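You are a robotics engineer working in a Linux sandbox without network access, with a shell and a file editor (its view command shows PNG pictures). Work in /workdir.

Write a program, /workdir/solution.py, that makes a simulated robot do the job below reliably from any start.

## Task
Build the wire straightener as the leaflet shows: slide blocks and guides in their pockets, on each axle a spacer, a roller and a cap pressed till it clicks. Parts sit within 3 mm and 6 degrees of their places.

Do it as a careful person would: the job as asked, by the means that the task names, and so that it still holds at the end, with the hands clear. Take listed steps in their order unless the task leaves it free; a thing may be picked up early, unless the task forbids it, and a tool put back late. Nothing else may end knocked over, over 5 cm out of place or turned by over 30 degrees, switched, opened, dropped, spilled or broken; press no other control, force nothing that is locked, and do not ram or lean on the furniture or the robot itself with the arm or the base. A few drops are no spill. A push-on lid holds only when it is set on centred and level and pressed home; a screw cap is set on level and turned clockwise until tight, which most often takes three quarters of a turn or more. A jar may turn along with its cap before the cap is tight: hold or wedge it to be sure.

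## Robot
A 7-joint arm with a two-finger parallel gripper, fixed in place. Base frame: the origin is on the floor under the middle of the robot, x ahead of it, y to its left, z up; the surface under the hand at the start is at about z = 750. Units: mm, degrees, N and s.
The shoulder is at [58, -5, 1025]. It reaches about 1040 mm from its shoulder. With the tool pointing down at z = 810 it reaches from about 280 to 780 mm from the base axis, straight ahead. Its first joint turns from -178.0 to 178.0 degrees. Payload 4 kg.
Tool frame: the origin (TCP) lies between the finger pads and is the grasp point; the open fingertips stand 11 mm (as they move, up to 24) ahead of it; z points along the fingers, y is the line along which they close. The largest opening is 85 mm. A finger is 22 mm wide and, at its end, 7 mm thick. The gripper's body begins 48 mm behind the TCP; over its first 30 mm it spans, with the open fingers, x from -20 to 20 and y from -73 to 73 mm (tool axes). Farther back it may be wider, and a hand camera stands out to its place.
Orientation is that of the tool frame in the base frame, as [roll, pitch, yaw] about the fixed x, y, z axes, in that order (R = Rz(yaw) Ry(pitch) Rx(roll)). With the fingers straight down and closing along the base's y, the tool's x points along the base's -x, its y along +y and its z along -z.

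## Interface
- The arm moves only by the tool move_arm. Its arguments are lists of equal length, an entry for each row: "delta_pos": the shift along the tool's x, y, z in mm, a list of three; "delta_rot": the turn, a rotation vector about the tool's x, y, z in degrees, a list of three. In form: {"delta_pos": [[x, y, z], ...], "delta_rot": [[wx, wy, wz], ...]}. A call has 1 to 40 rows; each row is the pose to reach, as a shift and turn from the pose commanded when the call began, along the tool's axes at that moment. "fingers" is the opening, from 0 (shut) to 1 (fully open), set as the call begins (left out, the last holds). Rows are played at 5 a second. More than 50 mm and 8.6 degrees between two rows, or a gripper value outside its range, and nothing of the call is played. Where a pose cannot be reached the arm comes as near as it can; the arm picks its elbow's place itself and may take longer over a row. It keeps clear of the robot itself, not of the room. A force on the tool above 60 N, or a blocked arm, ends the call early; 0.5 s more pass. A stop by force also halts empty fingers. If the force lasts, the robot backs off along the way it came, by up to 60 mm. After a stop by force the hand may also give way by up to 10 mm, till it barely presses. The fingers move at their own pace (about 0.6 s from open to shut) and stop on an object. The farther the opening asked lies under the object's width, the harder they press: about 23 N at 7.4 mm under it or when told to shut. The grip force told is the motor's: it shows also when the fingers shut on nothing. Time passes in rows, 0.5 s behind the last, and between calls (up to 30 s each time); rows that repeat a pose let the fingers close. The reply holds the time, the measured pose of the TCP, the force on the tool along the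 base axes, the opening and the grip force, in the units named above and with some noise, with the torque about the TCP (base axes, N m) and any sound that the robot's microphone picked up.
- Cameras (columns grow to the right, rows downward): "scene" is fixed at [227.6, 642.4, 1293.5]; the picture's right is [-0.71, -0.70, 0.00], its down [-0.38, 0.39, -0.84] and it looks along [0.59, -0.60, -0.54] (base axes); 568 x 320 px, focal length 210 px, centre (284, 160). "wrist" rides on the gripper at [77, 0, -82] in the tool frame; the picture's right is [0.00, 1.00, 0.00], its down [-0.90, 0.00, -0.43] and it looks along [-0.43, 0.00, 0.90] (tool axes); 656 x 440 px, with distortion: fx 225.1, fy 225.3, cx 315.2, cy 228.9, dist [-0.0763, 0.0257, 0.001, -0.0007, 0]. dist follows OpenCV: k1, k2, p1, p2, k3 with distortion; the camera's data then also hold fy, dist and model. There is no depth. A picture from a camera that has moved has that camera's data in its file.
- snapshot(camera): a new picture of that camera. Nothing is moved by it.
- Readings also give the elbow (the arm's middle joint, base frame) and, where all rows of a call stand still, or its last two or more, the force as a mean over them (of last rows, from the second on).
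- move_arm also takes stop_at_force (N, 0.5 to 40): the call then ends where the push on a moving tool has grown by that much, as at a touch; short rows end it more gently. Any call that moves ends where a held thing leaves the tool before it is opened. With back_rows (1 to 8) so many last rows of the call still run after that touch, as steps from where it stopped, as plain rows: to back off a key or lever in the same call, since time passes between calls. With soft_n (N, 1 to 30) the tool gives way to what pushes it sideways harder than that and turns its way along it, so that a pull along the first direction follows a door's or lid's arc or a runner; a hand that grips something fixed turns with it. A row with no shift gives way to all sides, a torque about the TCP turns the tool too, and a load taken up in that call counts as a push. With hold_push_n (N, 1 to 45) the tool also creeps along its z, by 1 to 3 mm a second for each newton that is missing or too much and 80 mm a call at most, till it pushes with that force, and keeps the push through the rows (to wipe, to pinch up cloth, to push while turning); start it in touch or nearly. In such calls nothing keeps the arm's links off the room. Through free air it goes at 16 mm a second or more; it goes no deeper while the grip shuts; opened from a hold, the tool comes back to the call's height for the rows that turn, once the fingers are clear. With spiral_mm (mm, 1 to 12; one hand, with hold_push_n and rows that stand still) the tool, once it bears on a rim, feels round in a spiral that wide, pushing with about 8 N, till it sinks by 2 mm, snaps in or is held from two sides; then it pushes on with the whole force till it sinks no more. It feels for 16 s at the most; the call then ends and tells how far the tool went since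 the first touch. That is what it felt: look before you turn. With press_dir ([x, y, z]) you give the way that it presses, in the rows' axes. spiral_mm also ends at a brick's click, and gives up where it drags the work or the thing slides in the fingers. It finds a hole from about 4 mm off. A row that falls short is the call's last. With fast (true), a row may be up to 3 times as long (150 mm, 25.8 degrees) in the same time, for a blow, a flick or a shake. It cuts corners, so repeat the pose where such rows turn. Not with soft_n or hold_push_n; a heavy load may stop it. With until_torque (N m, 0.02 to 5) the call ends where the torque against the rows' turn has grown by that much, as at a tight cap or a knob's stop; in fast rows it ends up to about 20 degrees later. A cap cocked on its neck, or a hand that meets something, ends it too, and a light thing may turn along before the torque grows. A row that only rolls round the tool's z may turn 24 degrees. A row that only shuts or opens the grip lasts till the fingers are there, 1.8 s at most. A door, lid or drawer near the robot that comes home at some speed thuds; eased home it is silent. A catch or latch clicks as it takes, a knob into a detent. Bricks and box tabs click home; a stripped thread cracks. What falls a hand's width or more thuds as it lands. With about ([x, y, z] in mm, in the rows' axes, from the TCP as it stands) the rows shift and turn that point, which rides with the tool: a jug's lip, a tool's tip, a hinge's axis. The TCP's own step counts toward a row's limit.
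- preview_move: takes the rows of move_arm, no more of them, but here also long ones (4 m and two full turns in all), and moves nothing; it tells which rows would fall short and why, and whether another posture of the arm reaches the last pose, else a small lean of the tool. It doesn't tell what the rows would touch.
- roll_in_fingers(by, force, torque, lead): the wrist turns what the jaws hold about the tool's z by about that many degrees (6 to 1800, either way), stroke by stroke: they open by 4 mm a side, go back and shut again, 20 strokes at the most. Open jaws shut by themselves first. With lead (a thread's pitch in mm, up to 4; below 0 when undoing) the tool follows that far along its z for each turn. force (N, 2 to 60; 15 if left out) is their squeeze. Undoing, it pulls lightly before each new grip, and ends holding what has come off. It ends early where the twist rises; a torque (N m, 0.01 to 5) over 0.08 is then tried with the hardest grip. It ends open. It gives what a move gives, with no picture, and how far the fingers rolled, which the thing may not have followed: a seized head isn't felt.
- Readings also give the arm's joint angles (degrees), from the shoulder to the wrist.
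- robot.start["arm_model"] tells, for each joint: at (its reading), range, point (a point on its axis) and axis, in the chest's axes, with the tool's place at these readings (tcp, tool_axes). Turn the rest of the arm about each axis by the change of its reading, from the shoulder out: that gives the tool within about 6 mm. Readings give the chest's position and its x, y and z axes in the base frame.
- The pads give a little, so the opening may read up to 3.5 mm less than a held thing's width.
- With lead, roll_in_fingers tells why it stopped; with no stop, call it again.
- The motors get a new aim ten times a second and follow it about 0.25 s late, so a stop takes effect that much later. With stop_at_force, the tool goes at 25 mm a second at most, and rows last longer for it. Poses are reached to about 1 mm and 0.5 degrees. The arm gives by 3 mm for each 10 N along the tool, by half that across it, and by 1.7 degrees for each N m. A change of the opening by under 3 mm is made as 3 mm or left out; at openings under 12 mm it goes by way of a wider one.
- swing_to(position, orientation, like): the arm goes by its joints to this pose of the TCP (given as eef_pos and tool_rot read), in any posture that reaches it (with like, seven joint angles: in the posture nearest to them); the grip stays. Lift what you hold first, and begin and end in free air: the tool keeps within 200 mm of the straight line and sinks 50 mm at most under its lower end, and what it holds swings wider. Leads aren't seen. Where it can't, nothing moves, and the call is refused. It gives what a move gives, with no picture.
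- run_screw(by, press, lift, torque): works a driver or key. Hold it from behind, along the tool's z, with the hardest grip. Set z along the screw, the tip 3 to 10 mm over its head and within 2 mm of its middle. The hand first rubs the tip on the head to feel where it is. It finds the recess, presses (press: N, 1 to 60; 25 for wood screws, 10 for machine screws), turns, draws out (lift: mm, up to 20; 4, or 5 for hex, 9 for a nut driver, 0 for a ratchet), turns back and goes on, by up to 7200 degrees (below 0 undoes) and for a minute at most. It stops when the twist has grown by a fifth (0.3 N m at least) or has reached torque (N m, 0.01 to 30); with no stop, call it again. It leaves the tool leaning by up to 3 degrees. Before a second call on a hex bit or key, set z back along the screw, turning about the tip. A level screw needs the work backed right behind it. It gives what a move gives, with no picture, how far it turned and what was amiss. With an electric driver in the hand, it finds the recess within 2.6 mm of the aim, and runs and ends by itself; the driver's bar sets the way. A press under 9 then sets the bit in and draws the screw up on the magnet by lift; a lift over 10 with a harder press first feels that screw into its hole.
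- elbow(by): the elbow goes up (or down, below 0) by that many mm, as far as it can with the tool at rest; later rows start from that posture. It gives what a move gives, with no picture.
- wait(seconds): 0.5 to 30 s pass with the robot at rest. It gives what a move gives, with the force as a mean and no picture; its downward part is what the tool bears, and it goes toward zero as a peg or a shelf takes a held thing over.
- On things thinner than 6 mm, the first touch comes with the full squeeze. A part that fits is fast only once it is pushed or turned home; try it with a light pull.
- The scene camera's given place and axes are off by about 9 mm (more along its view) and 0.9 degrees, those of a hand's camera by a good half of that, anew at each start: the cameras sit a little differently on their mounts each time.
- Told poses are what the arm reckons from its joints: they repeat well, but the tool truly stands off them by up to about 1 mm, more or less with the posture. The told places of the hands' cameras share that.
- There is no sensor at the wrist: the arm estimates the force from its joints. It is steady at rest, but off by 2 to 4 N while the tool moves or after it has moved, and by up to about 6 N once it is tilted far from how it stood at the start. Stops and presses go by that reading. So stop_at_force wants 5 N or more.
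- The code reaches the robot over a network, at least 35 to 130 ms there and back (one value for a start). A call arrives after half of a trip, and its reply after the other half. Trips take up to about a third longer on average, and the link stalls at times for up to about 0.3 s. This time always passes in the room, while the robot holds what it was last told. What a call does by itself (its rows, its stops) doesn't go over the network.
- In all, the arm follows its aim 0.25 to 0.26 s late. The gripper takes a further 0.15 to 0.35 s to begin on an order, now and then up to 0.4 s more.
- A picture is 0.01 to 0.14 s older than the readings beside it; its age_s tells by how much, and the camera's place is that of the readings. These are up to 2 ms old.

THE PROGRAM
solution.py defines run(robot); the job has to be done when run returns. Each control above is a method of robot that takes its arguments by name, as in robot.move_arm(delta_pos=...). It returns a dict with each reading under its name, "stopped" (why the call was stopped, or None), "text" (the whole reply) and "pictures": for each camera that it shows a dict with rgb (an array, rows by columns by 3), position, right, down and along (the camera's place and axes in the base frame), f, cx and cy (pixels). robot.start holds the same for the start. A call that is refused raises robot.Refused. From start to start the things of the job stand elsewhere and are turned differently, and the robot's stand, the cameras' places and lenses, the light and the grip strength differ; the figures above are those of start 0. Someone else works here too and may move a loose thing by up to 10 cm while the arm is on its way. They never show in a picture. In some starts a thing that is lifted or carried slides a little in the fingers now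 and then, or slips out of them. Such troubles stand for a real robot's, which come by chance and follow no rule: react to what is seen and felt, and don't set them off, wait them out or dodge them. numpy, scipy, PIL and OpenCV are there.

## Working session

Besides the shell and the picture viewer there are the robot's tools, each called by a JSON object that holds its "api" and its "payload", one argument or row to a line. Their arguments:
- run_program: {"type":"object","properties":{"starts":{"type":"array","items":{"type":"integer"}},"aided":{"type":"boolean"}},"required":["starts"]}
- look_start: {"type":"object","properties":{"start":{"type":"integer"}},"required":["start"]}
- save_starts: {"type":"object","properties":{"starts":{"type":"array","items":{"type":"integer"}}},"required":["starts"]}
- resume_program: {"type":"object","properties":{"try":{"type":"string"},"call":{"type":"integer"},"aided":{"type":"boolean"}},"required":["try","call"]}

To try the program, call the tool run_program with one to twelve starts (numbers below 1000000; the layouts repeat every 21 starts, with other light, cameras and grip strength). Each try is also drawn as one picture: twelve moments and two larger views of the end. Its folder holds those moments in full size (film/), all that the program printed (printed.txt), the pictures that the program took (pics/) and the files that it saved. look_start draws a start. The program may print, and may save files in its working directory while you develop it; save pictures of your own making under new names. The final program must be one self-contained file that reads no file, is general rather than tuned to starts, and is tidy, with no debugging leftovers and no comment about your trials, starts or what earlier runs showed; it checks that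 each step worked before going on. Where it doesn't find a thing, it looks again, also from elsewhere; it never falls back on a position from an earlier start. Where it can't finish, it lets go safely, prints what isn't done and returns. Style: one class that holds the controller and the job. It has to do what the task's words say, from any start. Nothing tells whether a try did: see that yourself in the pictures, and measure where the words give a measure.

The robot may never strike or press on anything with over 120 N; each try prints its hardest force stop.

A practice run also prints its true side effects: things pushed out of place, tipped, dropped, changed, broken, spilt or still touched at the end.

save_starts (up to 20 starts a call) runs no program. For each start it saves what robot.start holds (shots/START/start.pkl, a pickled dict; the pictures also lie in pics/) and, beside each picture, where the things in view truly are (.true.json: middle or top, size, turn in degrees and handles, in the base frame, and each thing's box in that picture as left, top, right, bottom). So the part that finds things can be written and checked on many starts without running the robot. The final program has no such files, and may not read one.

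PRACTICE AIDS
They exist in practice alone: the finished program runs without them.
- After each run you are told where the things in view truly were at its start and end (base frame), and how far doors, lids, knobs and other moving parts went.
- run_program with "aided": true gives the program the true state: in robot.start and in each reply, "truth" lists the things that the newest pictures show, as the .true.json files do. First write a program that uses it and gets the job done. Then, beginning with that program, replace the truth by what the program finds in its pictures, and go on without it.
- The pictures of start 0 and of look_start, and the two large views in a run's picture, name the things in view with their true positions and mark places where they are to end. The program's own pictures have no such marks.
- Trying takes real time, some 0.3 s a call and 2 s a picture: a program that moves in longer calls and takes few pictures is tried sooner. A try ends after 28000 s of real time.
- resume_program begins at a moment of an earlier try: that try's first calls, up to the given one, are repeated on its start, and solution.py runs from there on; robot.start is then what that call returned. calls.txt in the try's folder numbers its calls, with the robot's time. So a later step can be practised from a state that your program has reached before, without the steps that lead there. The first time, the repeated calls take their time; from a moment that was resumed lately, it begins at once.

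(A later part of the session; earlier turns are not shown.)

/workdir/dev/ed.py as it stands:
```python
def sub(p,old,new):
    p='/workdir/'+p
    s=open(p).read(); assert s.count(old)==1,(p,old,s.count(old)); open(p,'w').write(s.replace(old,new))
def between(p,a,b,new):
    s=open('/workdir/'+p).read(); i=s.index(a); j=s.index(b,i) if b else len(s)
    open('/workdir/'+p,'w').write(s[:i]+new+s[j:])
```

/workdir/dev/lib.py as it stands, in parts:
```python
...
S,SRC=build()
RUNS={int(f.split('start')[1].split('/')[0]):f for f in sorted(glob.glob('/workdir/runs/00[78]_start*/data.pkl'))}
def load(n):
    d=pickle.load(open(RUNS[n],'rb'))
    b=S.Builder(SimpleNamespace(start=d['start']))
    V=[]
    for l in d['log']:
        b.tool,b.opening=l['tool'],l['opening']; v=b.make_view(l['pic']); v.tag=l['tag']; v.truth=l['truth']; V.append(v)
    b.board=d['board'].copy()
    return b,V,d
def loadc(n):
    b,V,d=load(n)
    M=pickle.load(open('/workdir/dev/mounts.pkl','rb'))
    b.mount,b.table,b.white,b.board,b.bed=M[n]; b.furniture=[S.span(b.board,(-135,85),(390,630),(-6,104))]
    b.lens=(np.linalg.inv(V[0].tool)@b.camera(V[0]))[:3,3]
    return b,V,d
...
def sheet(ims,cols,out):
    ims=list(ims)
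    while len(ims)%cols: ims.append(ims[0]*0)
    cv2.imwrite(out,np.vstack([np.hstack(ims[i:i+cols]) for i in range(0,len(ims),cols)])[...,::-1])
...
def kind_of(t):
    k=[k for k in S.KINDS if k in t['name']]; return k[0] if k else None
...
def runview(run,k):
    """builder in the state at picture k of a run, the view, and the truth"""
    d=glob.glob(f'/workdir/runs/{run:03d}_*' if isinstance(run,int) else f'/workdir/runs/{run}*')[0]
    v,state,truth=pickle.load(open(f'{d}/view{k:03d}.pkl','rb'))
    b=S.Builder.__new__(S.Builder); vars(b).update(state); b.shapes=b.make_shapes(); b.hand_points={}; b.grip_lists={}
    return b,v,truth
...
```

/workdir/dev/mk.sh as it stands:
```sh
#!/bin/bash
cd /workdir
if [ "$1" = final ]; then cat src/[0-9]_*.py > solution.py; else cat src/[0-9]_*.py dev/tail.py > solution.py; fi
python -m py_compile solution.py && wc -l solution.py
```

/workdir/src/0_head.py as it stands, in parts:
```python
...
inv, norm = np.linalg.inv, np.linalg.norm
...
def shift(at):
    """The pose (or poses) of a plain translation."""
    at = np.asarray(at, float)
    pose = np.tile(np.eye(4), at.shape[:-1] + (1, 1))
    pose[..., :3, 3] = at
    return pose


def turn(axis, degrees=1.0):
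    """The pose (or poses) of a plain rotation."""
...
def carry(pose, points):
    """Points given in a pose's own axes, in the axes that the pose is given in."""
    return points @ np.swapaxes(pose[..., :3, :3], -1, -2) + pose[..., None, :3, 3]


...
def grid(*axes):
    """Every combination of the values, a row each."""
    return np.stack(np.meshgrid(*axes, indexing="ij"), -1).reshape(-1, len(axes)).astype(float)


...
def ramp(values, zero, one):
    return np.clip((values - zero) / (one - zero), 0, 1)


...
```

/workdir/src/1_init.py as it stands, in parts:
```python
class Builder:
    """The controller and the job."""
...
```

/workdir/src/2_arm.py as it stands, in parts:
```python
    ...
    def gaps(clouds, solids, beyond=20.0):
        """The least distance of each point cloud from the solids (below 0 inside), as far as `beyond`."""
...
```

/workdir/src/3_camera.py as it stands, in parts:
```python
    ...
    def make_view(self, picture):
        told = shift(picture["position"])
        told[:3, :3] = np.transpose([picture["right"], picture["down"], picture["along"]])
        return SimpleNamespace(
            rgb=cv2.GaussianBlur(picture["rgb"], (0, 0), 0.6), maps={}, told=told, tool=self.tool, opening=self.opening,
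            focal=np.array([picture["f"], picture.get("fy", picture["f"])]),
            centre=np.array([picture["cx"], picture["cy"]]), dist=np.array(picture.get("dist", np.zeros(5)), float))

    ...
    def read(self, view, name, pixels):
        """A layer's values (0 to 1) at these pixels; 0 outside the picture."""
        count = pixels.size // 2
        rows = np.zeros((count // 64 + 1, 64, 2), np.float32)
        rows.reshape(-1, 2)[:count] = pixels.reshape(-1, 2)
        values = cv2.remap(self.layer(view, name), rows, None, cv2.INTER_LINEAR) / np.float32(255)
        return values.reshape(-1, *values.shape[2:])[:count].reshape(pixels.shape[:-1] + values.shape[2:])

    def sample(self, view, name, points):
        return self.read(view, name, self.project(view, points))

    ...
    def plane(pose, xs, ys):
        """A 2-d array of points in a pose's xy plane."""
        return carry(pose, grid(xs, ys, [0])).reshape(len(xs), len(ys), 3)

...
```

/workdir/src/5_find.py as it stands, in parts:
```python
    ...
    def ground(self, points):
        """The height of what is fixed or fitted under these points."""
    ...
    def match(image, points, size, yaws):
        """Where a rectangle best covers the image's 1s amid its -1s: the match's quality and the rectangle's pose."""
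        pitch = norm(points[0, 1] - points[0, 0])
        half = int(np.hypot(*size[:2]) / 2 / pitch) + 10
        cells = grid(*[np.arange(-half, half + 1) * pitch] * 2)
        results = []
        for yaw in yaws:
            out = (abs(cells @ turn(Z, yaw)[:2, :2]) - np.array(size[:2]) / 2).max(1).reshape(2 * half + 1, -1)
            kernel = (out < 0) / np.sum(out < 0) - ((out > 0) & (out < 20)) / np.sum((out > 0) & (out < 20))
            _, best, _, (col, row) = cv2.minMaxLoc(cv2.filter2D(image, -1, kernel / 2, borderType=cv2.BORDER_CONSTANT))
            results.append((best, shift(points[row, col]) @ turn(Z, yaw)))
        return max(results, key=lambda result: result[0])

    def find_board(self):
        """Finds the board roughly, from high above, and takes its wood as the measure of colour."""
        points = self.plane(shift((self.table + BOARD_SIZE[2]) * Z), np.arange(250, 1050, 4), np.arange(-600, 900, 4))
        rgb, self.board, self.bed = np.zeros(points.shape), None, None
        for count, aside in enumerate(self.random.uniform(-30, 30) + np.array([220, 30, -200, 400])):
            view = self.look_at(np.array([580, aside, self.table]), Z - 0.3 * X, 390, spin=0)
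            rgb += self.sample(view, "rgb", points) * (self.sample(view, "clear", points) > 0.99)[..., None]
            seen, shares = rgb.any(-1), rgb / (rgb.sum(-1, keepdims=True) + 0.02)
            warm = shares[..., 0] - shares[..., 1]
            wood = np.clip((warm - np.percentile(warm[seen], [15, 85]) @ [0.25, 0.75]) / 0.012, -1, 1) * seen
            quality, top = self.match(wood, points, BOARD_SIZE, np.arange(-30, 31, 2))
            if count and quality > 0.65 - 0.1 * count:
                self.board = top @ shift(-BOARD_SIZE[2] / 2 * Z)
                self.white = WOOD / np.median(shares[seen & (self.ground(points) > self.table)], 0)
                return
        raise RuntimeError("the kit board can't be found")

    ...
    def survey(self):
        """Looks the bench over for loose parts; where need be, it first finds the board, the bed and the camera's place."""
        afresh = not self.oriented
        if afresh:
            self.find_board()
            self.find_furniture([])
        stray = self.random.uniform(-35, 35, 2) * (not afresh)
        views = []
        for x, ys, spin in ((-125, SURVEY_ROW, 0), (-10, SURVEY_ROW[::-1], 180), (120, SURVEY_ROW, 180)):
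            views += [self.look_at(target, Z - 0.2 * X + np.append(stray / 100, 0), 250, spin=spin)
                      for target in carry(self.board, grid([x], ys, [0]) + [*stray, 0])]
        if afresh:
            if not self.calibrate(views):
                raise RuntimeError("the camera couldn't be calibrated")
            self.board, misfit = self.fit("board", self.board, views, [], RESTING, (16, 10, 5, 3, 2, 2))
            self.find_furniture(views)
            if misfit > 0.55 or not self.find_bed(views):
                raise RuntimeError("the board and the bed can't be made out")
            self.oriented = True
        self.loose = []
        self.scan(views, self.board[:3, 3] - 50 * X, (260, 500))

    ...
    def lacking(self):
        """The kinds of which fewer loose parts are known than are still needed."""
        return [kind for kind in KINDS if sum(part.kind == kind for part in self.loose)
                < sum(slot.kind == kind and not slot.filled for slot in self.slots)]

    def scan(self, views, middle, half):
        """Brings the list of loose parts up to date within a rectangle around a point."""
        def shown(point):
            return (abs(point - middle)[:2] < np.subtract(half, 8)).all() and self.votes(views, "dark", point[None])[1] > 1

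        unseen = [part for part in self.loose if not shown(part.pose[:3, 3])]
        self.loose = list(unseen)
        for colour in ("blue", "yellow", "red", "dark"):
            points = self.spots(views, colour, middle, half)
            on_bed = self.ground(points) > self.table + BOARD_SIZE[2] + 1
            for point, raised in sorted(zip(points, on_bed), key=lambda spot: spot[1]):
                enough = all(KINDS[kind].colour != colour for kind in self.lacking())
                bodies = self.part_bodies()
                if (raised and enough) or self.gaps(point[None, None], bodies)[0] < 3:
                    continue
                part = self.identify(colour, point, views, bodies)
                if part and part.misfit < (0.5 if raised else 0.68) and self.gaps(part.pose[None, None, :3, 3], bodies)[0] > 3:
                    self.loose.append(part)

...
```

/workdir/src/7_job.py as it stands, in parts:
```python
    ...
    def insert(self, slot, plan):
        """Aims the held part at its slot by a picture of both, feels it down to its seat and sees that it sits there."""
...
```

```bash
cd /workdir; export OMP_NUM_THREADS=1 OPENBLAS_NUM_THREADS=1; cat > dev/t_cast.py <<'EOF'
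import sys; sys.path.insert(0,'/workdir/dev')
from lib import *
import json,os
R=[];ims=[]
for n in sorted(map(int,os.listdir('shots'))):
    st=pickle.load(open(f'shots/{n}/start.pkl','rb')); b=S.Builder(SimpleNamespace(start=st)); v=b.make_view(st['pictures']['wrist'])
    T=json.load(open(f'shots/{n}/pics/000_scene.true.json')); T=T['things'] if isinstance(T,dict) else T
    B=[t for t in T if 'kit board' in t['name']]
    if not B: B=[t for t in (lambda T:T['things'] if isinstance(T,dict) else T)(json.load(open(f'shots/{n}/pics/000_wrist.true.json'))) if 'kit board' in t['name']]
    if not B: print(n,'no board'); continue
    c=np.array(B[0]['centre'],float)
    def stat(P):
        ok=b.sample(v,'clear',P)>.99; rgb=b.sample(v,'rgb',P)[ok]; s=rgb/(rgb.sum(-1,keepdims=True)+.02); return np.r_[np.percentile(s[:,0]-s[:,1],[15,50,85]),np.median(s[:,1]-s[:,2]),np.median(rgb.max(-1))]
    w=stat(c+S.grid(np.arange(-160,40,5),np.arange(-300,300,5),[3])); m=stat(c+S.grid(np.arange(-260,-190,5),np.arange(-300,300,5),[-9]))
    R.append(np.r_[n,c[:2],st['eef_pos'][2],w,m])
    if n>100: ims.append(cv2.resize(v.rgb,(196,132)))
R=np.array(R); np.set_printoptions(precision=3); print(len(R)); print(np.percentile(R,[0,10,50,90,100],axis=0))
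sheet(ims,8,'/tmp/s.png')
EOF
python dev/t_cast.py
```

```text
0 no board
1 no board
2 no board
4 no board
5 no board
6 no board
7 no board
8 no board
9 no board
10 no board
11 no board
12 no board
13 no board
14 no board
15 no board
16 no board
17 no board
18 no board
19 no board
105 no board
106 no board
107 no board
108 no board
109 no board
110 no board
111 no board
112 no board
113 no board
114 no board
115 no board
116 no board
117 no board
118 no board
119 no board
120 no board
121 no board
122 no board
123 no board
124 no board
126 no board
127 no board
128 no board
129 no board
130 no board
131 no board
132 no board
133 no board
134 no board
135 no board
136 no board
137 no board
138 no board
139 no board
140 no board
141 no board
142 no board
143 no board
144 no board
145 no board
1
[[   3.     635.      80.    1019.3      0.035    0.043    0.059    0.035    0.741   -0.067   -0.063   -0.058    0.023    0.471]
 [   3.     635.      80.    1019.3      0.035    0.043    0.059    0.035    0.741   -0.067   -0.063   -0.058    0.023    0.471]
 [   3.     635.      80.    1019.3      0.035    0.043    0.059    0.035    0.741   -0.067   -0.063   -0.058    0.023    0.471]
 [   3.     635.      80.    1019.3      0.035    0.043    0.059    0.035    0.741   -0.067   -0.063   -0.058    0.023    0.471]
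 [   3.     635.      80.    1019.3      0.035    0.043    0.059    0.035    0.741   -0.067   -0.063   -0.058    0.023    0.471]]Traceback (most recent call last):
  File "/workdir/dev/t_cast.py", line 18, in <module>
    sheet(ims,8,'/tmp/s.png')
    ~~~~~^^^^^^^^^^^^^^^^^^^^
  File "/workdir/dev/lib.py", line 30, in sheet
    cv2.imwrite(out,np.vstack([np.hstack(ims[i:i+cols]) for i in range(0,len(ims),cols)])[...,::-1])
                    ~~~~~~~~~^^^^^^^^^^^^^^^^^^^^^^^^^^^^^^^^^^^^^^^^^^^^^^^^^^^^^^^^^^^^
    return _nx.concatenate(arrs, 0, dtype=dtype, casting=casting)
           ~~~~~~~~~~~~~~~^^^^^^^^^^^^^^^^^^^^^^^^^^^^^^^^^^^^^^^
ValueError: need at least one array to concatenate
```

View /tmp/s.png

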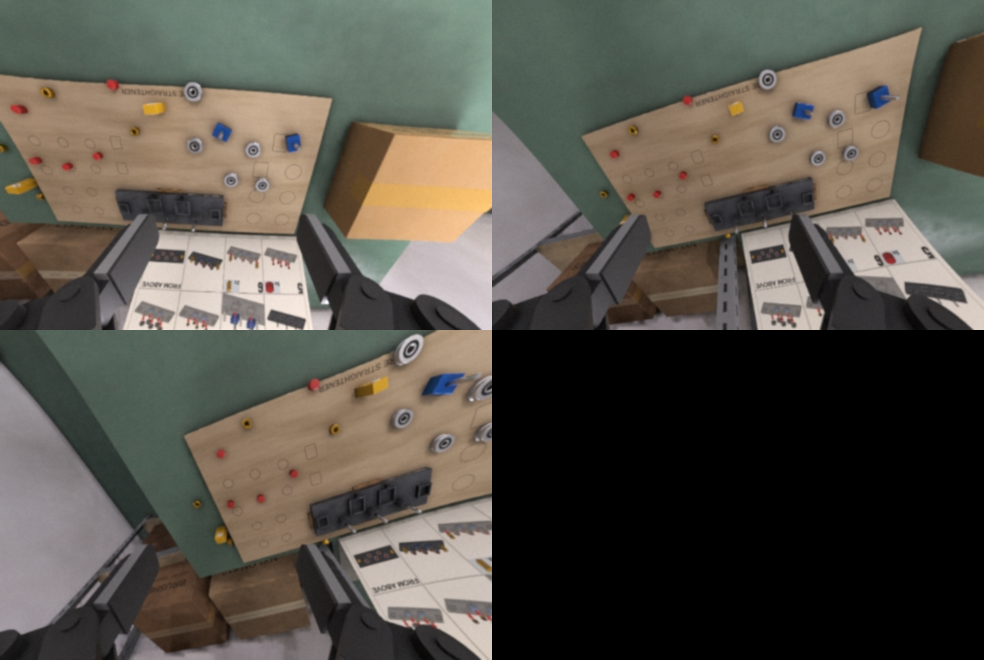

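```bash
cd /workdir; export OMP_NUM_THREADS=1 OPENBLAS_NUM_THREADS=1; python - <<'EOF'
s=open('/workdir/dev/t_cast.py').read()
i=s.index("    T=json.load"); j=s.index("    def stat")
s=s[:i]+"    c=np.array([635,160,759.])\n"+s[j:]
s=s.replace("np.arange(-300,300,5),[3]","np.arange(-150,150,5),[3]")
open('/workdir/dev/t_cast.py','w').write(s)
EOF
python dev/t_cast.py
```

```text
60
[[   0.     635.     160.    1006.6     -0.045    0.016    0.02     0.031    0.616   -0.097   -0.092   -0.087    0.016    0.396]
 [   5.9    635.     160.    1015.6      0.015    0.037    0.05     0.05     0.638   -0.064   -0.061   -0.056    0.033    0.431]
 [ 114.5    635.     160.    1059.25     0.052    0.061    0.067    0.064    0.778   -0.055   -0.051   -0.046    0.049    0.518]
 [ 139.1    635.     160.    1097.88     0.071    0.079    0.084    0.081    0.925   -0.04    -0.036   -0.032    0.065    0.617]
 [ 145.     635.     160.    1112.       0.086    0.092    0.097    0.092    1.      -0.028   -0.024   -0.021    0.082    0.729]]
```

View /tmp/s.png

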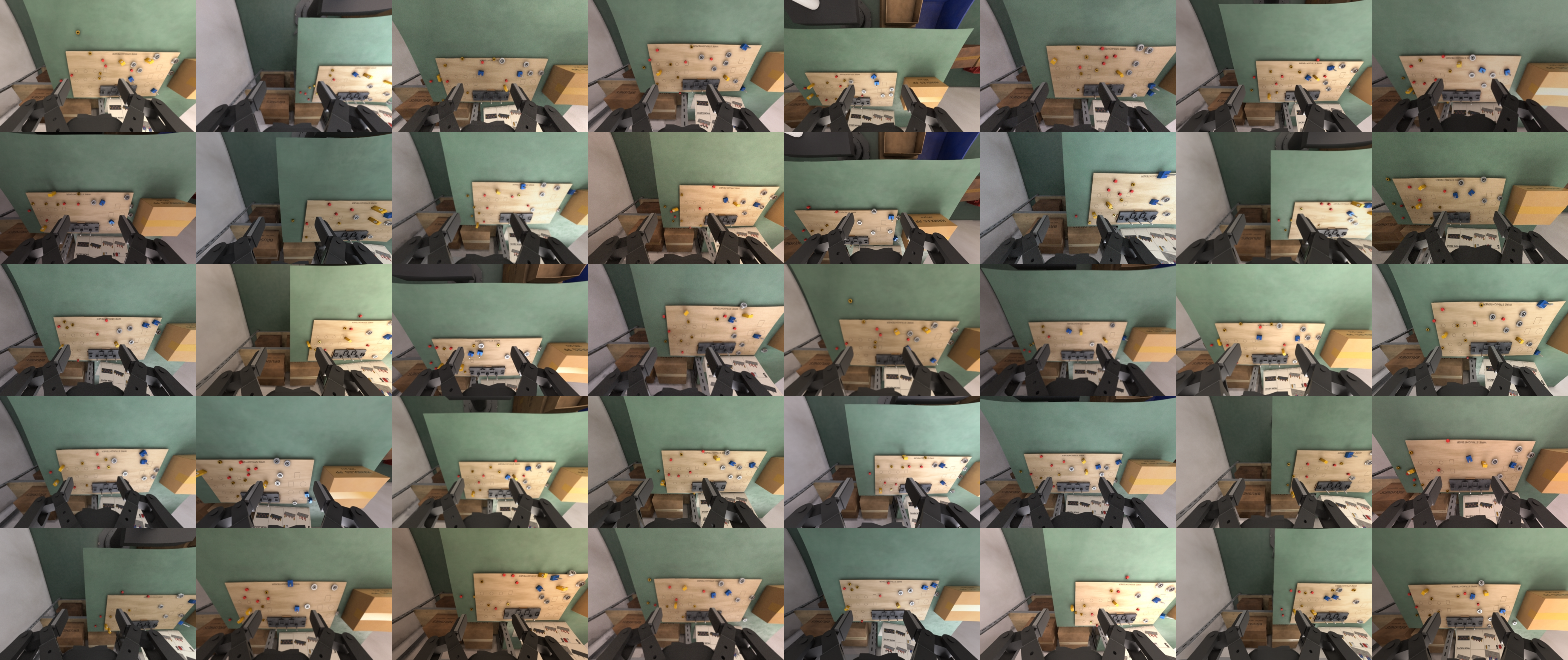

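```bash
cd /workdir; export OMP_NUM_THREADS=1 OPENBLAS_NUM_THREADS=1; cat >> dev/t_cast.py <<'EOF'
for k,nm in ((5,'wood warm'),(7,'wood lime'),(8,'bright'),(10,'mat warm'),(13,'mat light')):
    o=R[np.argsort(R[:,k])]; print(nm,[(int(r[0]),int(r[0])%21,round(float(r[k]),3)) for r in np.r_[o[:4],o[-4:]]])
EOF
python dev/t_cast.py | tail -5
cat > /tmp/t.py <<'EOF'
import sys; sys.path.insert(0,'/workdir/dev')
from lib import *
import json,os
for n in sorted(RUNS):
    b,V,d=loadc(n); P=S.carry(b.board,S.grid(np.arange(-160,40,5),np.arange(-300,300,5),[6]))
    st=b.make_view(d['start']['pictures']['wrist']); out=[]
    for v in [st]+[v for v in V if v.tag=='survey'][::3]+[v for v in V if v.tag[0]=='close'][:1]:
        ok=b.sample(v,'clear',P)>.99; out.append(np.median(b.sample(v,'rgb',P)[ok].max(-1)) if ok.any() else 0)
    print(n,np.array(out),b.white)
for n in range(20):
    T=sum(((lambda T:T['things'] if isinstance(T,dict) else T)(json.load(open(f'shots/{n}/pics/000_{c}.true.json'))) for c in ('scene','wrist')),[])
    C=np.array([t['centre'] for t in T if kind_of(t)]); print(n,C.min(0)[:2],C.max(0)[:2],end=' | ')
EOF
python /tmp/t.py
```

```text
wood warm [(1, 1, 0.016), (143, 17, 0.028), (119, 14, 0.03), (118, 13, 0.035), (0, 0, 0.081), (2, 2, 0.083), (137, 11, 0.084), (140, 14, 0.092)]
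wood lime [(3, 3, 0.031), (1, 1, 0.043), (134, 8, 0.046), (131, 5, 0.047), (126, 0, 0.083), (120, 15, 0.085), (2, 2, 0.089), (140, 14, 0.092)]
bright [(120, 15, 0.616), (7, 7, 0.62), (126, 0, 0.62), (114, 9, 0.624), (122, 17, 0.957), (11, 11, 0.976), (134, 8, 0.992), (143, 17, 1.0)]
mat warm [(1, 1, -0.092), (118, 13, -0.068), (3, 3, -0.063), (114, 9, -0.062), (137, 11, -0.031), (11, 11, -0.031), (116, 11, -0.03), (140, 14, -0.024)]
mat light [(2, 2, 0.396), (139, 13, 0.404), (120, 15, 0.424), (7, 7, 0.431), (106, 1, 0.659), (122, 17, 0.671), (134, 8, 0.702), (143, 17, 0.729)]
1 [0.66 0.67 0.67 0.65 0.63 0.59] [1.13 0.97 0.87]
2 [0.63 0.62 0.57 0.59 0.63 0.6 ] [0.96 1.   1.07]
3 [0.69 0.69 0.73 0.72 0.82 0.83] [1.06 1.   0.92]
5 [0.9  0.75 0.82 0.82 0.99 0.86] [1.01 1.   0.98]
6 [0.7  0.73 0.65 0.64 0.53 0.76] [1.01 0.99 1.01]
7 [0.6  0.57 0.57 0.62 0.64 0.61] [1.03 1.   0.96]
8 [0.84 0.82 0.77 0.73 0.98 0.85] [1.02 1.   0.97]
10 [0.78 0.76 0.75 0.85 0.87 0.96] [0.99 1.   1.01]
11 [0.97 1.   0.91 0.98 1.   1.  ] [1.05 0.99 0.96]
12 [0.77 0.68 0.64 0.65 0.63 0.69] [1.02 0.99 0.99]
13 [0.83 0.79 0.8  0.8  0.8  0.86] [1.03 1.   0.96]
14 [0.74 0.75 0.85 0.78 0.75 0.78] [1.02 1.01 0.97]
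15 [0.7  0.76 0.72 0.77 0.71 0.68] [0.99 1.02 1.  ]
17 [0.78 0.67 0.77 0.73 0.7  0.82] [1.02 1.   0.97]
0 [ 366. -146.] [741. 582.] | 1 [ 481. -168.] [819. 597.] | 2 [ 461. -237.] [809. 491.] | 3 [ 470. -306.] [788. 430.] | 4 [ 482. -275.] [713. 433.] | 5 [ 464. -212.] [790. 448.] | 6 [ 501. -154.] [771. 576.] | 7 [ 462. -292.] [730. 347.] | 8 [ 461. -227.] [791. 455.] | 9 [ 477. -225.] [747. 522.] | 10 [ 469. -189.] [798. 541.] | 11 [ 464. -259.] [753. 362.] | 12 [ 438. -278.] [776. 478.] | 13 [465. -40.] [780. 619.] | 14 [ 455. -184.] [705. 488.] | 15 [ 465. -278.] [794. 494.] | 16 [ 480. -195.] [782. 531.] | 17 [ 431. -119.] [764. 582.] | 18 [ 500. -134.] [786. 619.] | 19 [ 454. -224.] [782. 522.] | 
```

```bash
cd /workdir; export OMP_NUM_THREADS=1 OPENBLAS_NUM_THREADS=1; python - <<'EOF'
import sys; sys.path.insert(0,'dev')
from ed import *
F='src/5_find.py'
sub(F,'''            wood = np.clip((warm - np.percentile(warm[seen], [15, 85]) @ [0.25, 0.75]) / 0.012, -1, 1) * seen
''','''            wood = np.clip((warm - np.percentile(warm[seen], 10) - 0.04) / 0.012, -1, 1) * seen  # against the green mat
''')
sub(F,'quality > 0.65 - 0.1 * count','quality > 0.8 - 0.07 * count')
sub(F,'self.board[:3, 3] - 50 * X, (260, 500))','self.board[:3, 3] - 85 * X, (295, 520))')
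EOF
cat > dev/t_board.py <<'EOF'
import sys; sys.path.insert(0,'/workdir/dev')
from lib import *
import os
def go(b,views):
    it=iter(views*4); b.look_at=lambda *a,**k: next(it); m=b.match; Q=[]
    def match(*a): r=m(*a); Q.append((round(float(r[0]),2),r[1][:2,3].tolist(),round(float(np.degrees(np.arctan2(r[1][1,0],r[1][0,0])))))); return r
    b.match=match; b.table=750.; b.mount=np.eye(4)
    try: b.find_board()
    except RuntimeError as e: Q.append('FAIL')
    return Q
for run,ks in (('012_start7',(1,2,3)),('012_start7',(35,36,37,38)),('012_start2',(1,2))):
    vs=[runview(run,k)[1] for k in ks]; b=runview(run,1)[0]; print(run,go(b,vs),b.white)
for n in sorted(map(int,os.listdir('shots')))[::2]:
    st=pickle.load(open(f'shots/{n}/start.pkl','rb')); b=S.Builder(SimpleNamespace(start=st)); v=b.make_view(st['pictures']['wrist'])
    print(n,go(b,[v])[-1],end='; ')
EOF
python dev/t_board.py
```

```text
012_start7 [(0.47, [622.0, 84.0], 0), (0.49, [622.0, 92.0], 0), (0.49, [618.0, 92.0], 0), (0.49, [622.0, 92.0], 0), 'FAIL'] [1. 1. 1.]
012_start7 [(0.52, [622.0, 88.0], 0), (0.51, [622.0, 92.0], 0), (0.49, [618.0, 92.0], 0), (0.49, [618.0, 92.0], 0), 'FAIL'] [1. 1. 1.]
012_start2 [(0.71, [630.0, 168.0], 0), (0.76, [626.0, 168.0], 0)] [0.97 1.   1.08]
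0 FAIL; 2 (0.66, [626.0, 168.0], 0); 4 FAIL; 6 FAIL; 8 (0.62, [622.0, 80.0], 0); 10 FAIL; 12 (0.59, [626.0, 112.0], 0); 14 FAIL; 16 FAIL; 18 FAIL; 105 (0.62, [622.0, 224.0], 0); 107 FAIL; 109 FAIL; 111 FAIL; 113 FAIL; 115 (0.63, [626.0, 176.0], 0); 117 FAIL; 119 FAIL; 121 (0.64, [626.0, 180.0], 0); 123 FAIL; 126 FAIL; 128 FAIL; 130 (0.63, [630.0, 112.0], 0); 132 FAIL; 134 FAIL; 136 FAIL; 138 (0.59, [622.0, 116.0], 0); 140 (0.59, [646.0, 184.0], 0); 142 (0.62, [626.0, 180.0], 0); 144 (0.61, [634.0, 272.0], -2); 
```

```bash
cd /workdir; export OMP_NUM_THREADS=1 OPENBLAS_NUM_THREADS=1; cat > /tmp/t.py <<'EOF'
import sys; sys.path.insert(0,'/workdir/dev')
from lib import *
ims=[]
for run,ks in (('012_start7',(1,2,3)),('012_start2',(1,2))):
    b=runview(run,1)[0]; points=b.plane(S.shift(762*S.Z), np.arange(250, 1050, 4), np.arange(-600, 900, 4)); rgb=0
    for k in ks:
        v=runview(run,k)[1]; rgb=rgb+b.sample(v,'rgb',points)*(b.sample(v,'clear',points)>.99)[...,None]
    seen, shares = rgb.any(-1), rgb / (rgb.sum(-1, keepdims=True) + 0.02); warm=shares[...,0]-shares[...,1]
    print(np.percentile(warm[seen],[2,10,20,30,50,80]))
    wood = np.clip((warm - np.percentile(warm[seen], 10) - 0.04) / 0.012, -1, 1) * seen
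    ims+=[(rgb/rgb.max()*255).astype(np.uint8),np.repeat(((wood+1)*127).astype(np.uint8)[...,None],3,2),np.repeat(np.clip((warm+.1)*1200,0,255).astype(np.uint8)[...,None],3,2)]
sheet(ims,3,'/tmp/s.png')
EOF
python /tmp/t.py
```

```text
[-0.06 -0.06 -0.05 -0.01  0.02  0.09]
[-0.04 -0.04 -0.03  0.01  0.04  0.11]
```

View /tmp/s.png

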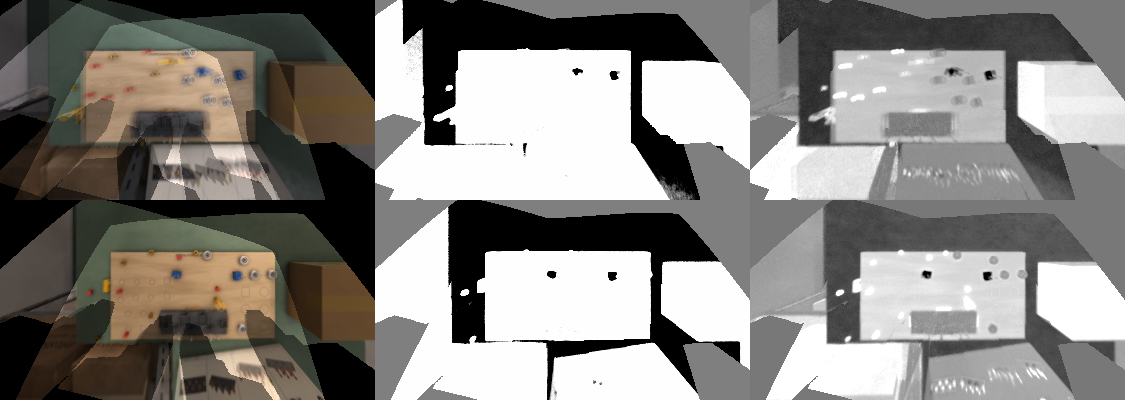

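```bash
cd /workdir; export OMP_NUM_THREADS=1 OPENBLAS_NUM_THREADS=1; cat > /tmp/t.py <<'EOF'
import sys; sys.path.insert(0,'/workdir/dev')
from lib import *
import os
def maps(b,vs,top,three):
    points=b.plane(S.shift(762*S.Z), np.arange(250, 1050, 4), np.arange(-600, 900, 4)); rgb=0
    for v in vs: rgb=rgb+b.sample(v,'rgb',points)*(b.sample(v,'clear',points)>.99)[...,None]
    seen, shares = rgb.any(-1), rgb / (rgb.sum(-1, keepdims=True) + 0.02); warm=shares[...,0]-shares[...,1]
    wood=(2*S.ramp(warm-np.percentile(warm[seen],10),0.02,top)-1)*seen
    half=103; cells=S.grid(*[np.arange(-half,half+1)*4]*2); res=[]
    for yaw in range(-30,31,6):
        loc=cells@S.turn(S.Z,yaw)[:2,:2]; out=(abs(loc)-[175,330]).max(1).reshape(2*half+1,-1)
        band=(out>0)&(out<three[0]); 
        if three[1]: band&=(loc[:,0]<175).reshape(band.shape)
        k=(out<0)/np.sum(out<0)-band/band.sum(); res.append(cv2.filter2D(wood,-1,k/2,borderType=cv2.BORDER_CONSTANT))
    r=np.max(res,0); i=np.unravel_index(r.argmax(),r.shape); far=np.linalg.norm(points-points[i],axis=-1)>120
    return r.max(),r[far].max(),*points[i][:2]
sets=[]
for run,ks in (('012_start7',(1,2)),('012_start7',(35,36,37,38)),('012_start2',(1,2))):
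    sets.append((runview(run,1)[0],[runview(run,k)[1] for k in ks]))
for n in (1,143,134,118,119,11,140,122):
    st=pickle.load(open(f'shots/{n}/start.pkl','rb')); b=S.Builder(SimpleNamespace(start=st)); sets.append((b,[b.make_view(st['pictures']['wrist'])]))
for b,vs in sets: print(*[np.array(maps(b,vs,top,three)) for top,three in ((.09,(20,0)),(.09,(30,0)),(.09,(30,1)))])
EOF
python /tmp/t.py
```

```text
[  0.45   0.44 602.    92.  ] [  0.48   0.43 622.    92.  ] [  0.7   0.6 622.   92. ]
[  0.45   0.45 658.   796.  ] [  0.49   0.45 622.    92.  ] [  0.71   0.6  618.    92.  ]
[  0.77   0.45 630.   168.  ] [  0.76   0.47 630.   168.  ] [  0.88   0.53 626.   168.  ]
[  0.55   0.43 626.   224.  ] [  0.57   0.46 626.   224.  ] [  0.64   0.48 626.   224.  ]
[  0.39   0.33 626.   220.  ] [  0.36   0.27 626.   220.  ] [  0.52   0.41 626.   216.  ]
[  0.56   0.41 622.    76.  ] [  0.59   0.4  622.    76.  ] [  0.76   0.52 622.    76.  ]
[  0.56   0.43 634.   268.  ] [  0.56   0.41 634.   272.  ] [  0.59   0.44 630.   268.  ]
[  0.35   0.3  622.   176.  ] [  0.35   0.29 622.   176.  ] [  0.48   0.4  622.   176.  ]
[  0.36   0.23 618.   100.  ] [  0.33   0.23 614.   104.  ] [  0.45   0.36 622.   104.  ]
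[  0.64   0.37 646.   188.  ] [  0.64   0.37 646.   188.  ] [  0.82   0.5  642.   188.  ]
[  0.44   0.38 634.   224.  ] [  0.43   0.34 634.   224.  ] [  0.53   0.44 634.   224.  ]
```

```bash
cd /workdir; export OMP_NUM_THREADS=1 OPENBLAS_NUM_THREADS=1; python - <<'EOF'
import sys; sys.path.insert(0,'dev')
from ed import *
F='src/5_find.py'
between(F,'''        """Where a rectangle best covers''','''            _, best, _, (col, row)''','''        """Where a rectangle best covers the image's 1s, with -1s before it and to its sides: the quality and the pose."""
        pitch = norm(points[0, 1] - points[0, 0])
        half = int((np.hypot(*size[:2]) / 2 + 30) / pitch)
        cells = grid(*[np.arange(-half, half + 1) * pitch] * 2).reshape(2 * half + 1, -1, 2)
        results = []
        for yaw in yaws:
            local = cells @ turn(Z, yaw)[:2, :2]
            out = (abs(local) - np.array(size[:2]) / 2).max(-1)
            inside, around = out < 0, (out > 0) & (out < 30) & (local[..., 0] < size[0] / 2)
            kernel = inside / inside.sum() - around / around.sum()
''')
sub(F,'''np.clip((warm - np.percentile(warm[seen], 10) - 0.04) / 0.012, -1, 1) * seen  # against the green mat''','''(2 * ramp(warm - np.percentile(warm[seen], 10), 0.02, 0.09) - 1) * seen  # as against the green mat''')
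sub(F,'quality > 0.8 - 0.07 * count','quality > 0.66 - 0.08 * count')
sub(F,'(16, 10, 5, 3, 2, 2))','(22, 16, 10, 5, 3, 2, 2))')
EOF
python dev/t_board.py
cat > dev/t_survey.py <<'EOF'
import sys; sys.path.insert(0,'/workdir/dev')
from lib import *
import time
for run,k0,k1 in eval(sys.argv[1]):
    b=runview(run,1)[0]; vs=[runview(run,k)[1] for k in range(k0,k1)]
    for v in vs: v.maps={}
    it=iter(vs); b.look_at=lambda *a,**k: next(it); b.table=750.; b.mount=np.eye(4); f=b.fit
    def fit(name,start,*a):
        p,m=f(name,start,*a)
        if name in('board','bed'): print(name,start[:3,3],p[:3,3],round(m,2))
        return p,m
    b.fit=fit; t=time.time(); b.survey(); print(run,len(b.loose),b.lacking(),round(time.time()-t),[(x.pose[:3,3],x.half) for x in b.furniture[2:]],[(p.kind,p.pose[:3,3],round(float(p.misfit),2),bool(p.sure)) for p in b.loose if p.misfit>.3 or not p.sure])
EOF
python dev/t_survey.py "[('012_start7',54,71),('012_start2',1,18)]"
```

```text
012_start7 [(0.65, [622.0, 84.0], 0), (0.7, [622.0, 92.0], 0)] [1.04 1.01 0.97]
012_start7 [(0.67, [622.0, 88.0], 0), (0.72, [622.0, 92.0], 0)] [1.04 1.01 0.97]
012_start2 [(0.82, [626.0, 168.0], 0), (0.88, [626.0, 168.0], 0)] [0.97 1.   1.08]
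0 (0.77, [626.0, 232.0], 0); 2 (0.83, [626.0, 168.0], 0); 4 (0.72, [622.0, 120.0], 0); 6 (0.68, [674.0, 228.0], 0); 8 (0.78, [618.0, 76.0], 0); 10 (0.59, [638.0, 172.0], 0); 12 (0.75, [626.0, 100.0], 0); 14 (0.7, [622.0, 172.0], 0); 16 (0.7, [618.0, 180.0], 0); 18 (0.76, [630.0, 276.0], 0); 105 (0.82, [622.0, 224.0], 0); 107 (0.71, [634.0, 180.0], 0); 109 (0.71, [630.0, 132.0], 0); 111 (0.75, [678.0, 228.0], 0); 113 (0.71, [630.0, 76.0], 0); 115 (0.76, [626.0, 176.0], 0); 117 (0.65, [622.0, 128.0], 0); 119 (0.48, [622.0, 176.0], 0); 121 (0.8, [626.0, 180.0], 0); 123 (0.62, [626.0, 280.0], 0); 126 (0.7, [626.0, 244.0], 0); 128 (0.64, [614.0, 184.0], 0); 130 (0.78, [626.0, 108.0], 0); 132 (0.74, [678.0, 228.0], 0); 134 (0.76, [622.0, 76.0], 0); 136 (0.59, [626.0, 168.0], 0); 138 (0.76, [622.0, 116.0], 0); 140 (0.82, [642.0, 188.0], 0); 142 (0.78, [626.0, 176.0], 0); 144 (0.63, [634.0, 276.0], 0); camera calibrated on 2317 matches, to 0.29 mm
board [622.    52.   757.82] [634.3   80.95 757.66] 0.15
bed [729.29  78.82 763.88] [734.13  80.67 763.34] 0.18
012_start7 19 [] 14 [(array([619.9 , 620.04, 806.91]), array([120. , 180.9,  55. ]))] [('guide', array([ 689.7 , -263.22,  775.14]), 0.4, True), ('spacer', array([ 728.24, -257.07,  762.29]), 0.36, False), ('spacer', array([816.58, -25.08, 761.59]), 0.31, False)]
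camera calibrated on 2152 matches, to 0.18 mm
board [626.   168.   755.47] [634.07 180.93 754.97] 0.12
bed [729.06 178.9  761.11] [733.99 180.44 760.84] 0.09
012_start2 19 [] 11 [(array([640.19, 773.96, 803.63]), array([138.  , 198.99,  55.  ]))] []
```

```bash
cd /workdir; export OMP_NUM_THREADS=1 OPENBLAS_NUM_THREADS=1; python - <<'EOF'
import sys; sys.path.insert(0,'dev')
from ed import *
F='src/5_find.py'
sub(F,'''            on_bed = self.ground(points)''','''            points = points[self.gaps(points[:, None], self.furniture) > -3]
            on_bed = self.ground(points)''')
EOF
python dev/t_survey.py "[('012_start2',1,18)]" | tail -1; python - <<'EOF'
import sys; sys.path.insert(0,'/workdir/dev')
from lib import *
b,v,t=runview('012_start2',30)
print(b.gaps(np.zeros((0,3))[:,None],b.furniture))
EOF
dev/mk.sh; cp -r src dev/src_v2
```

```text
012_start2 19 [] 10 [(array([640.19, 773.96, 803.63]), array([138.  , 198.99,  55.  ]))] []
[]
1517 solution.py
```

{"api": "run_program", "payload": {
  "starts": [143,134,140],
  "aided": true
}}

```text
start 143: the program ran to its end; ended at 887 s after 486 calls; force stops 0; side effects: none; picture: runs/015_start143/film.png
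truly, at the start (base frame, mm): blue slide block middle [711.0, 582.0, 779.0], turned 21.0 degrees; blue slide block middle [574.0, 443.0, 786.0], turned 56.0 degrees; yellow wire guide middle [589.0, 155.0, 784.0], turned -36.0 degrees; yellow wire guide middle [630.0, -119.0, 772.0], turned -70.0 degrees; brass spacer middle [617.0, -39.0, 767.0], turned 103.0 degrees; grooved steel roller middle [499.0, 484.0, 768.0], turned 47.0 degrees; brass spacer middle [769.0, 24.0, 767.0], turned -17.0 degrees; grooved steel roller middle [511.0, 545.0, 768.0], turned -99.0 degrees; brass spacer middle [673.0, -95.0, 767.0], turned -21.0 degrees; grooved steel roller middle [475.0, 408.0, 768.0], turned 134.0 degrees; brass spacer middle [512.0, 119.0, 767.0], turned -141.0 degrees; grooved steel roller middle [543.0, 306.0, 768.0], turned 47.0 degrees; brass spacer middle [689.0, -55.0, 767.0], turned -136.0 degrees; grooved steel roller middle [764.0, 468.0, 768.0], turned -47.0 degrees; red axle cap middle [802.0, 75.0, 768.0], turned -85.0 degrees; red axle cap middle [431.0, 201.0, 758.0], turned -135.0 degrees
truly, at the end (base frame, mm): blue slide block middle [721.0, 198.0, 800.0], turned 90.0 degrees; blue slide block middle [721.0, 263.0, 800.0], turned 90.0 degrees; yellow wire guide middle [736.0, 118.0, 798.0], turned -90.0 degrees; yellow wire guide middle [736.0, 342.0, 798.0], turned -91.0 degrees; grooved steel roller middle [722.0, 264.0, 810.0], turned 95.0 degrees; grooved steel roller middle [750.0, 165.0, 810.0], turned -152.0 degrees; grooved steel roller middle [750.0, 297.0, 810.0], turned 107.0 degrees; grooved steel roller middle [750.0, 230.0, 810.0], turned 28.0 degrees; grooved steel roller middle [721.0, 197.0, 810.0], turned 5.0 degrees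; red axle cap middle [721.0, 263.0, 823.0], turned 25.0 degrees; red axle cap middle [721.0, 198.0, 823.0], turned -16.0 degrees; red axle cap middle [750.0, 230.0, 823.0], turned 96.0 degrees; red axle cap middle [750.0, 164.0, 823.0], turned -161.0 degrees; red axle cap middle [750.0, 296.0, 823.0], turned -41.0 degrees; straightener bed middle [736.0, 230.0, 793.0], turned -90.0 degrees; straightener kit board middle [635.0, 230.0, 759.0], turned -90.0 degrees
camera calibrated on 1328 matches, to 0.16 mm
setback: the grip on the spacer is wrong
the straightener is built
sim 887s calls 486 pics 105 real 846s

start 134: the program ran to its end; ended at 826 s after 456 calls; force stops 0; side effects: none; picture: runs/015_start134/film.png
truly, at the start (base frame, mm): blue slide block middle [677.0, 298.0, 786.0], turned 141.0 degrees; blue slide block middle [522.0, 223.0, 786.0], turned 66.0 degrees; yellow wire guide middle [461.0, -64.0, 784.0], turned 5.0 degrees; yellow wire guide middle [735.0, -208.0, 784.0], turned 169.0 degrees; brass spacer middle [534.0, -136.0, 767.0], turned -24.0 degrees; grooved steel roller middle [791.0, 455.0, 756.0], turned 166.0 degrees; brass spacer middle [533.0, -227.0, 767.0], turned -132.0 degrees; grooved steel roller middle [522.0, 171.0, 768.0], turned -63.0 degrees; brass spacer middle [467.0, 84.0, 767.0], turned -161.0 degrees; grooved steel roller middle [627.0, 431.0, 756.0], turned 21.0 degrees; brass spacer middle [539.0, -58.0, 767.0], turned -143.0 degrees; grooved steel roller middle [553.0, 418.0, 764.0], turned 103.0 degrees; brass spacer middle [743.0, -118.0, 767.0], turned 90.0 degrees; grooved steel roller middle [488.0, 370.0, 768.0], turned 93.0 degrees; red axle cap middle [534.0, 75.0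, 768.0], turned -119.0 degrees; red axle cap middle [532.0, -14.0, 768.0], turned -15.0 degrees
truly, at the end (base frame, mm): blue slide block middle [721.0, 47.0, 800.0], turned 90.0 degrees; blue slide block middle [721.0, 113.0, 800.0], turned 90.0 degrees; yellow wire guide middle [461.0, -64.0, 784.0], turned 5.0 degrees; yellow wire guide middle [735.0, -208.0, 784.0], turned 169.0 degrees; grooved steel roller middle [721.0, 113.0, 810.0], turned -165.0 degrees; grooved steel roller middle [749.0, 14.0, 810.0], turned -63.0 degrees; grooved steel roller middle [612.0, 447.0, 756.0], turned 64.0 degrees; carton of handles middle [610.0, 590.0, 805.0], turned -90.0 degrees; straightener kit board middle [635.0, 80.0, 759.0], turned -90.0 degrees; straightener leaflet middle [951.0, 232.0, 883.0], turned -93.0 degrees; straightener bed middle [735.0, 80.0, 793.0], turned -90.0 degrees
camera calibrated on 1853 matches, to 0.27 mm
setback: the roller isn't where it was
setback: the roller isn't where it was
setback: the roller isn't where it was
setback: the roller isn't where it was
setback: the roller isn't where it was
setback: the roller isn't where it was
setback: the roller isn't where it was
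setback: the roller isn't where it was
setback: the roller isn't where it was
setback: the roller isn't where it was
setback: the roller isn't where it was
setback: the roller isn't where it was
not done: the roller at [-14.0, -33.0], the cap at [14.0, 66.0], the cap at [14.0, 0.0], the cap at [14.0, -66.0], the cap at [-14.0, 33.0], the cap at [-14.0, -33.0], the guide at [0.0, 112.0], the guide at [0.0, -112.0]
sim 826s calls 456 pics 125 real 688s

start 140: the program ran to its end; ended at 868 s after 498 calls; force stops 0; side effects: none; picture: runs/015_start140/film.png
truly, at the start (base frame, mm): blue slide block middle [543.0, 248.0, 786.0], turned 141.0 degrees; blue slide block middle [478.0, 319.0, 786.0], turned 10.0 degrees; yellow wire guide middle [536.0, 373.0, 784.0], turned 16.0 degrees; yellow wire guide middle [463.0, 230.0, 784.0], turned 84.0 degrees; brass spacer middle [604.0, -155.0, 759.0], turned 0.0 degrees; grooved steel roller middle [602.0, 285.0, 768.0], turned -81.0 degrees; brass spacer middle [663.0, -63.0, 767.0], turned -59.0 degrees; grooved steel roller middle [455.0, 409.0, 765.0], turned 67.0 degrees; brass spacer middle [705.0, -184.0, 755.0], turned 27.0 degrees; grooved steel roller middle [636.0, 335.0, 768.0], turned 100.0 degrees; brass spacer middle [505.0, -103.0, 767.0], turned 42.0 degrees; grooved steel roller middle [605.0, 460.0, 768.0], turned 168.0 degrees; brass spacer middle [654.0, 67.0, 767.0], turned -158.0 degrees; grooved steel roller middle [516.0, 488.0, 768.0], turned -38.0 degrees; red axle cap middle [471.0, 72.0, 768.0], turned 64.0 degrees; red axle cap middle [468.0, 21.0, 768.0], turned 94.0 degrees
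truly, at the end (base frame, mm): blue slide block middle [721.0, 213.0, 800.0], turned 90.0 degrees; blue slide block middle [721.0, 147.0, 800.0], turned -90.0 degrees; yellow wire guide middle [735.0, 68.0, 798.0], turned -90.0 degrees; yellow wire guide middle [735.0, 292.0, 798.0], turned 90.0 degrees; grooved steel roller middle [750.0, 246.0, 810.0], turned -80.0 degrees; grooved steel roller middle [721.0, 148.0, 810.0], turned -34.0 degrees; grooved steel roller middle [750.0, 114.0, 810.0], turned 75.0 degrees; grooved steel roller middle [721.0, 213.0, 810.0], turned -146.0 degrees; grooved steel roller middle [750.0, 180.0, 810.0], turned -97.0 degrees; red axle cap middle [750.0, 246.0, 823.0], turned 18.0 degrees; red axle cap middle [750.0, 114.0, 823.0], turned 156.0 degrees; red axle cap middle [721.0, 147.0, 823.0], turned -144.0 degrees; red axle cap middle [750.0, 180.0, 823.0], turned -74.0 degrees; red axle cap middle [721.0, 213.0, 823.0], turned -63.0 degrees; straightener bed middle [735.0, 180.0, 793.0], turned -90.0 degrees; straightener kit board middle [635.0, 180.0, 759.0], turned -90.0 degrees
camera calibrated on 2117 matches, to 0.20 mm
setback: the grip on the spacer is wrong
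setback: a swing was cut short: the held thing left the tool; the commanded pose is now the measured one
the straightener is built
sim 868s calls 498 pics 112 real 801s
```

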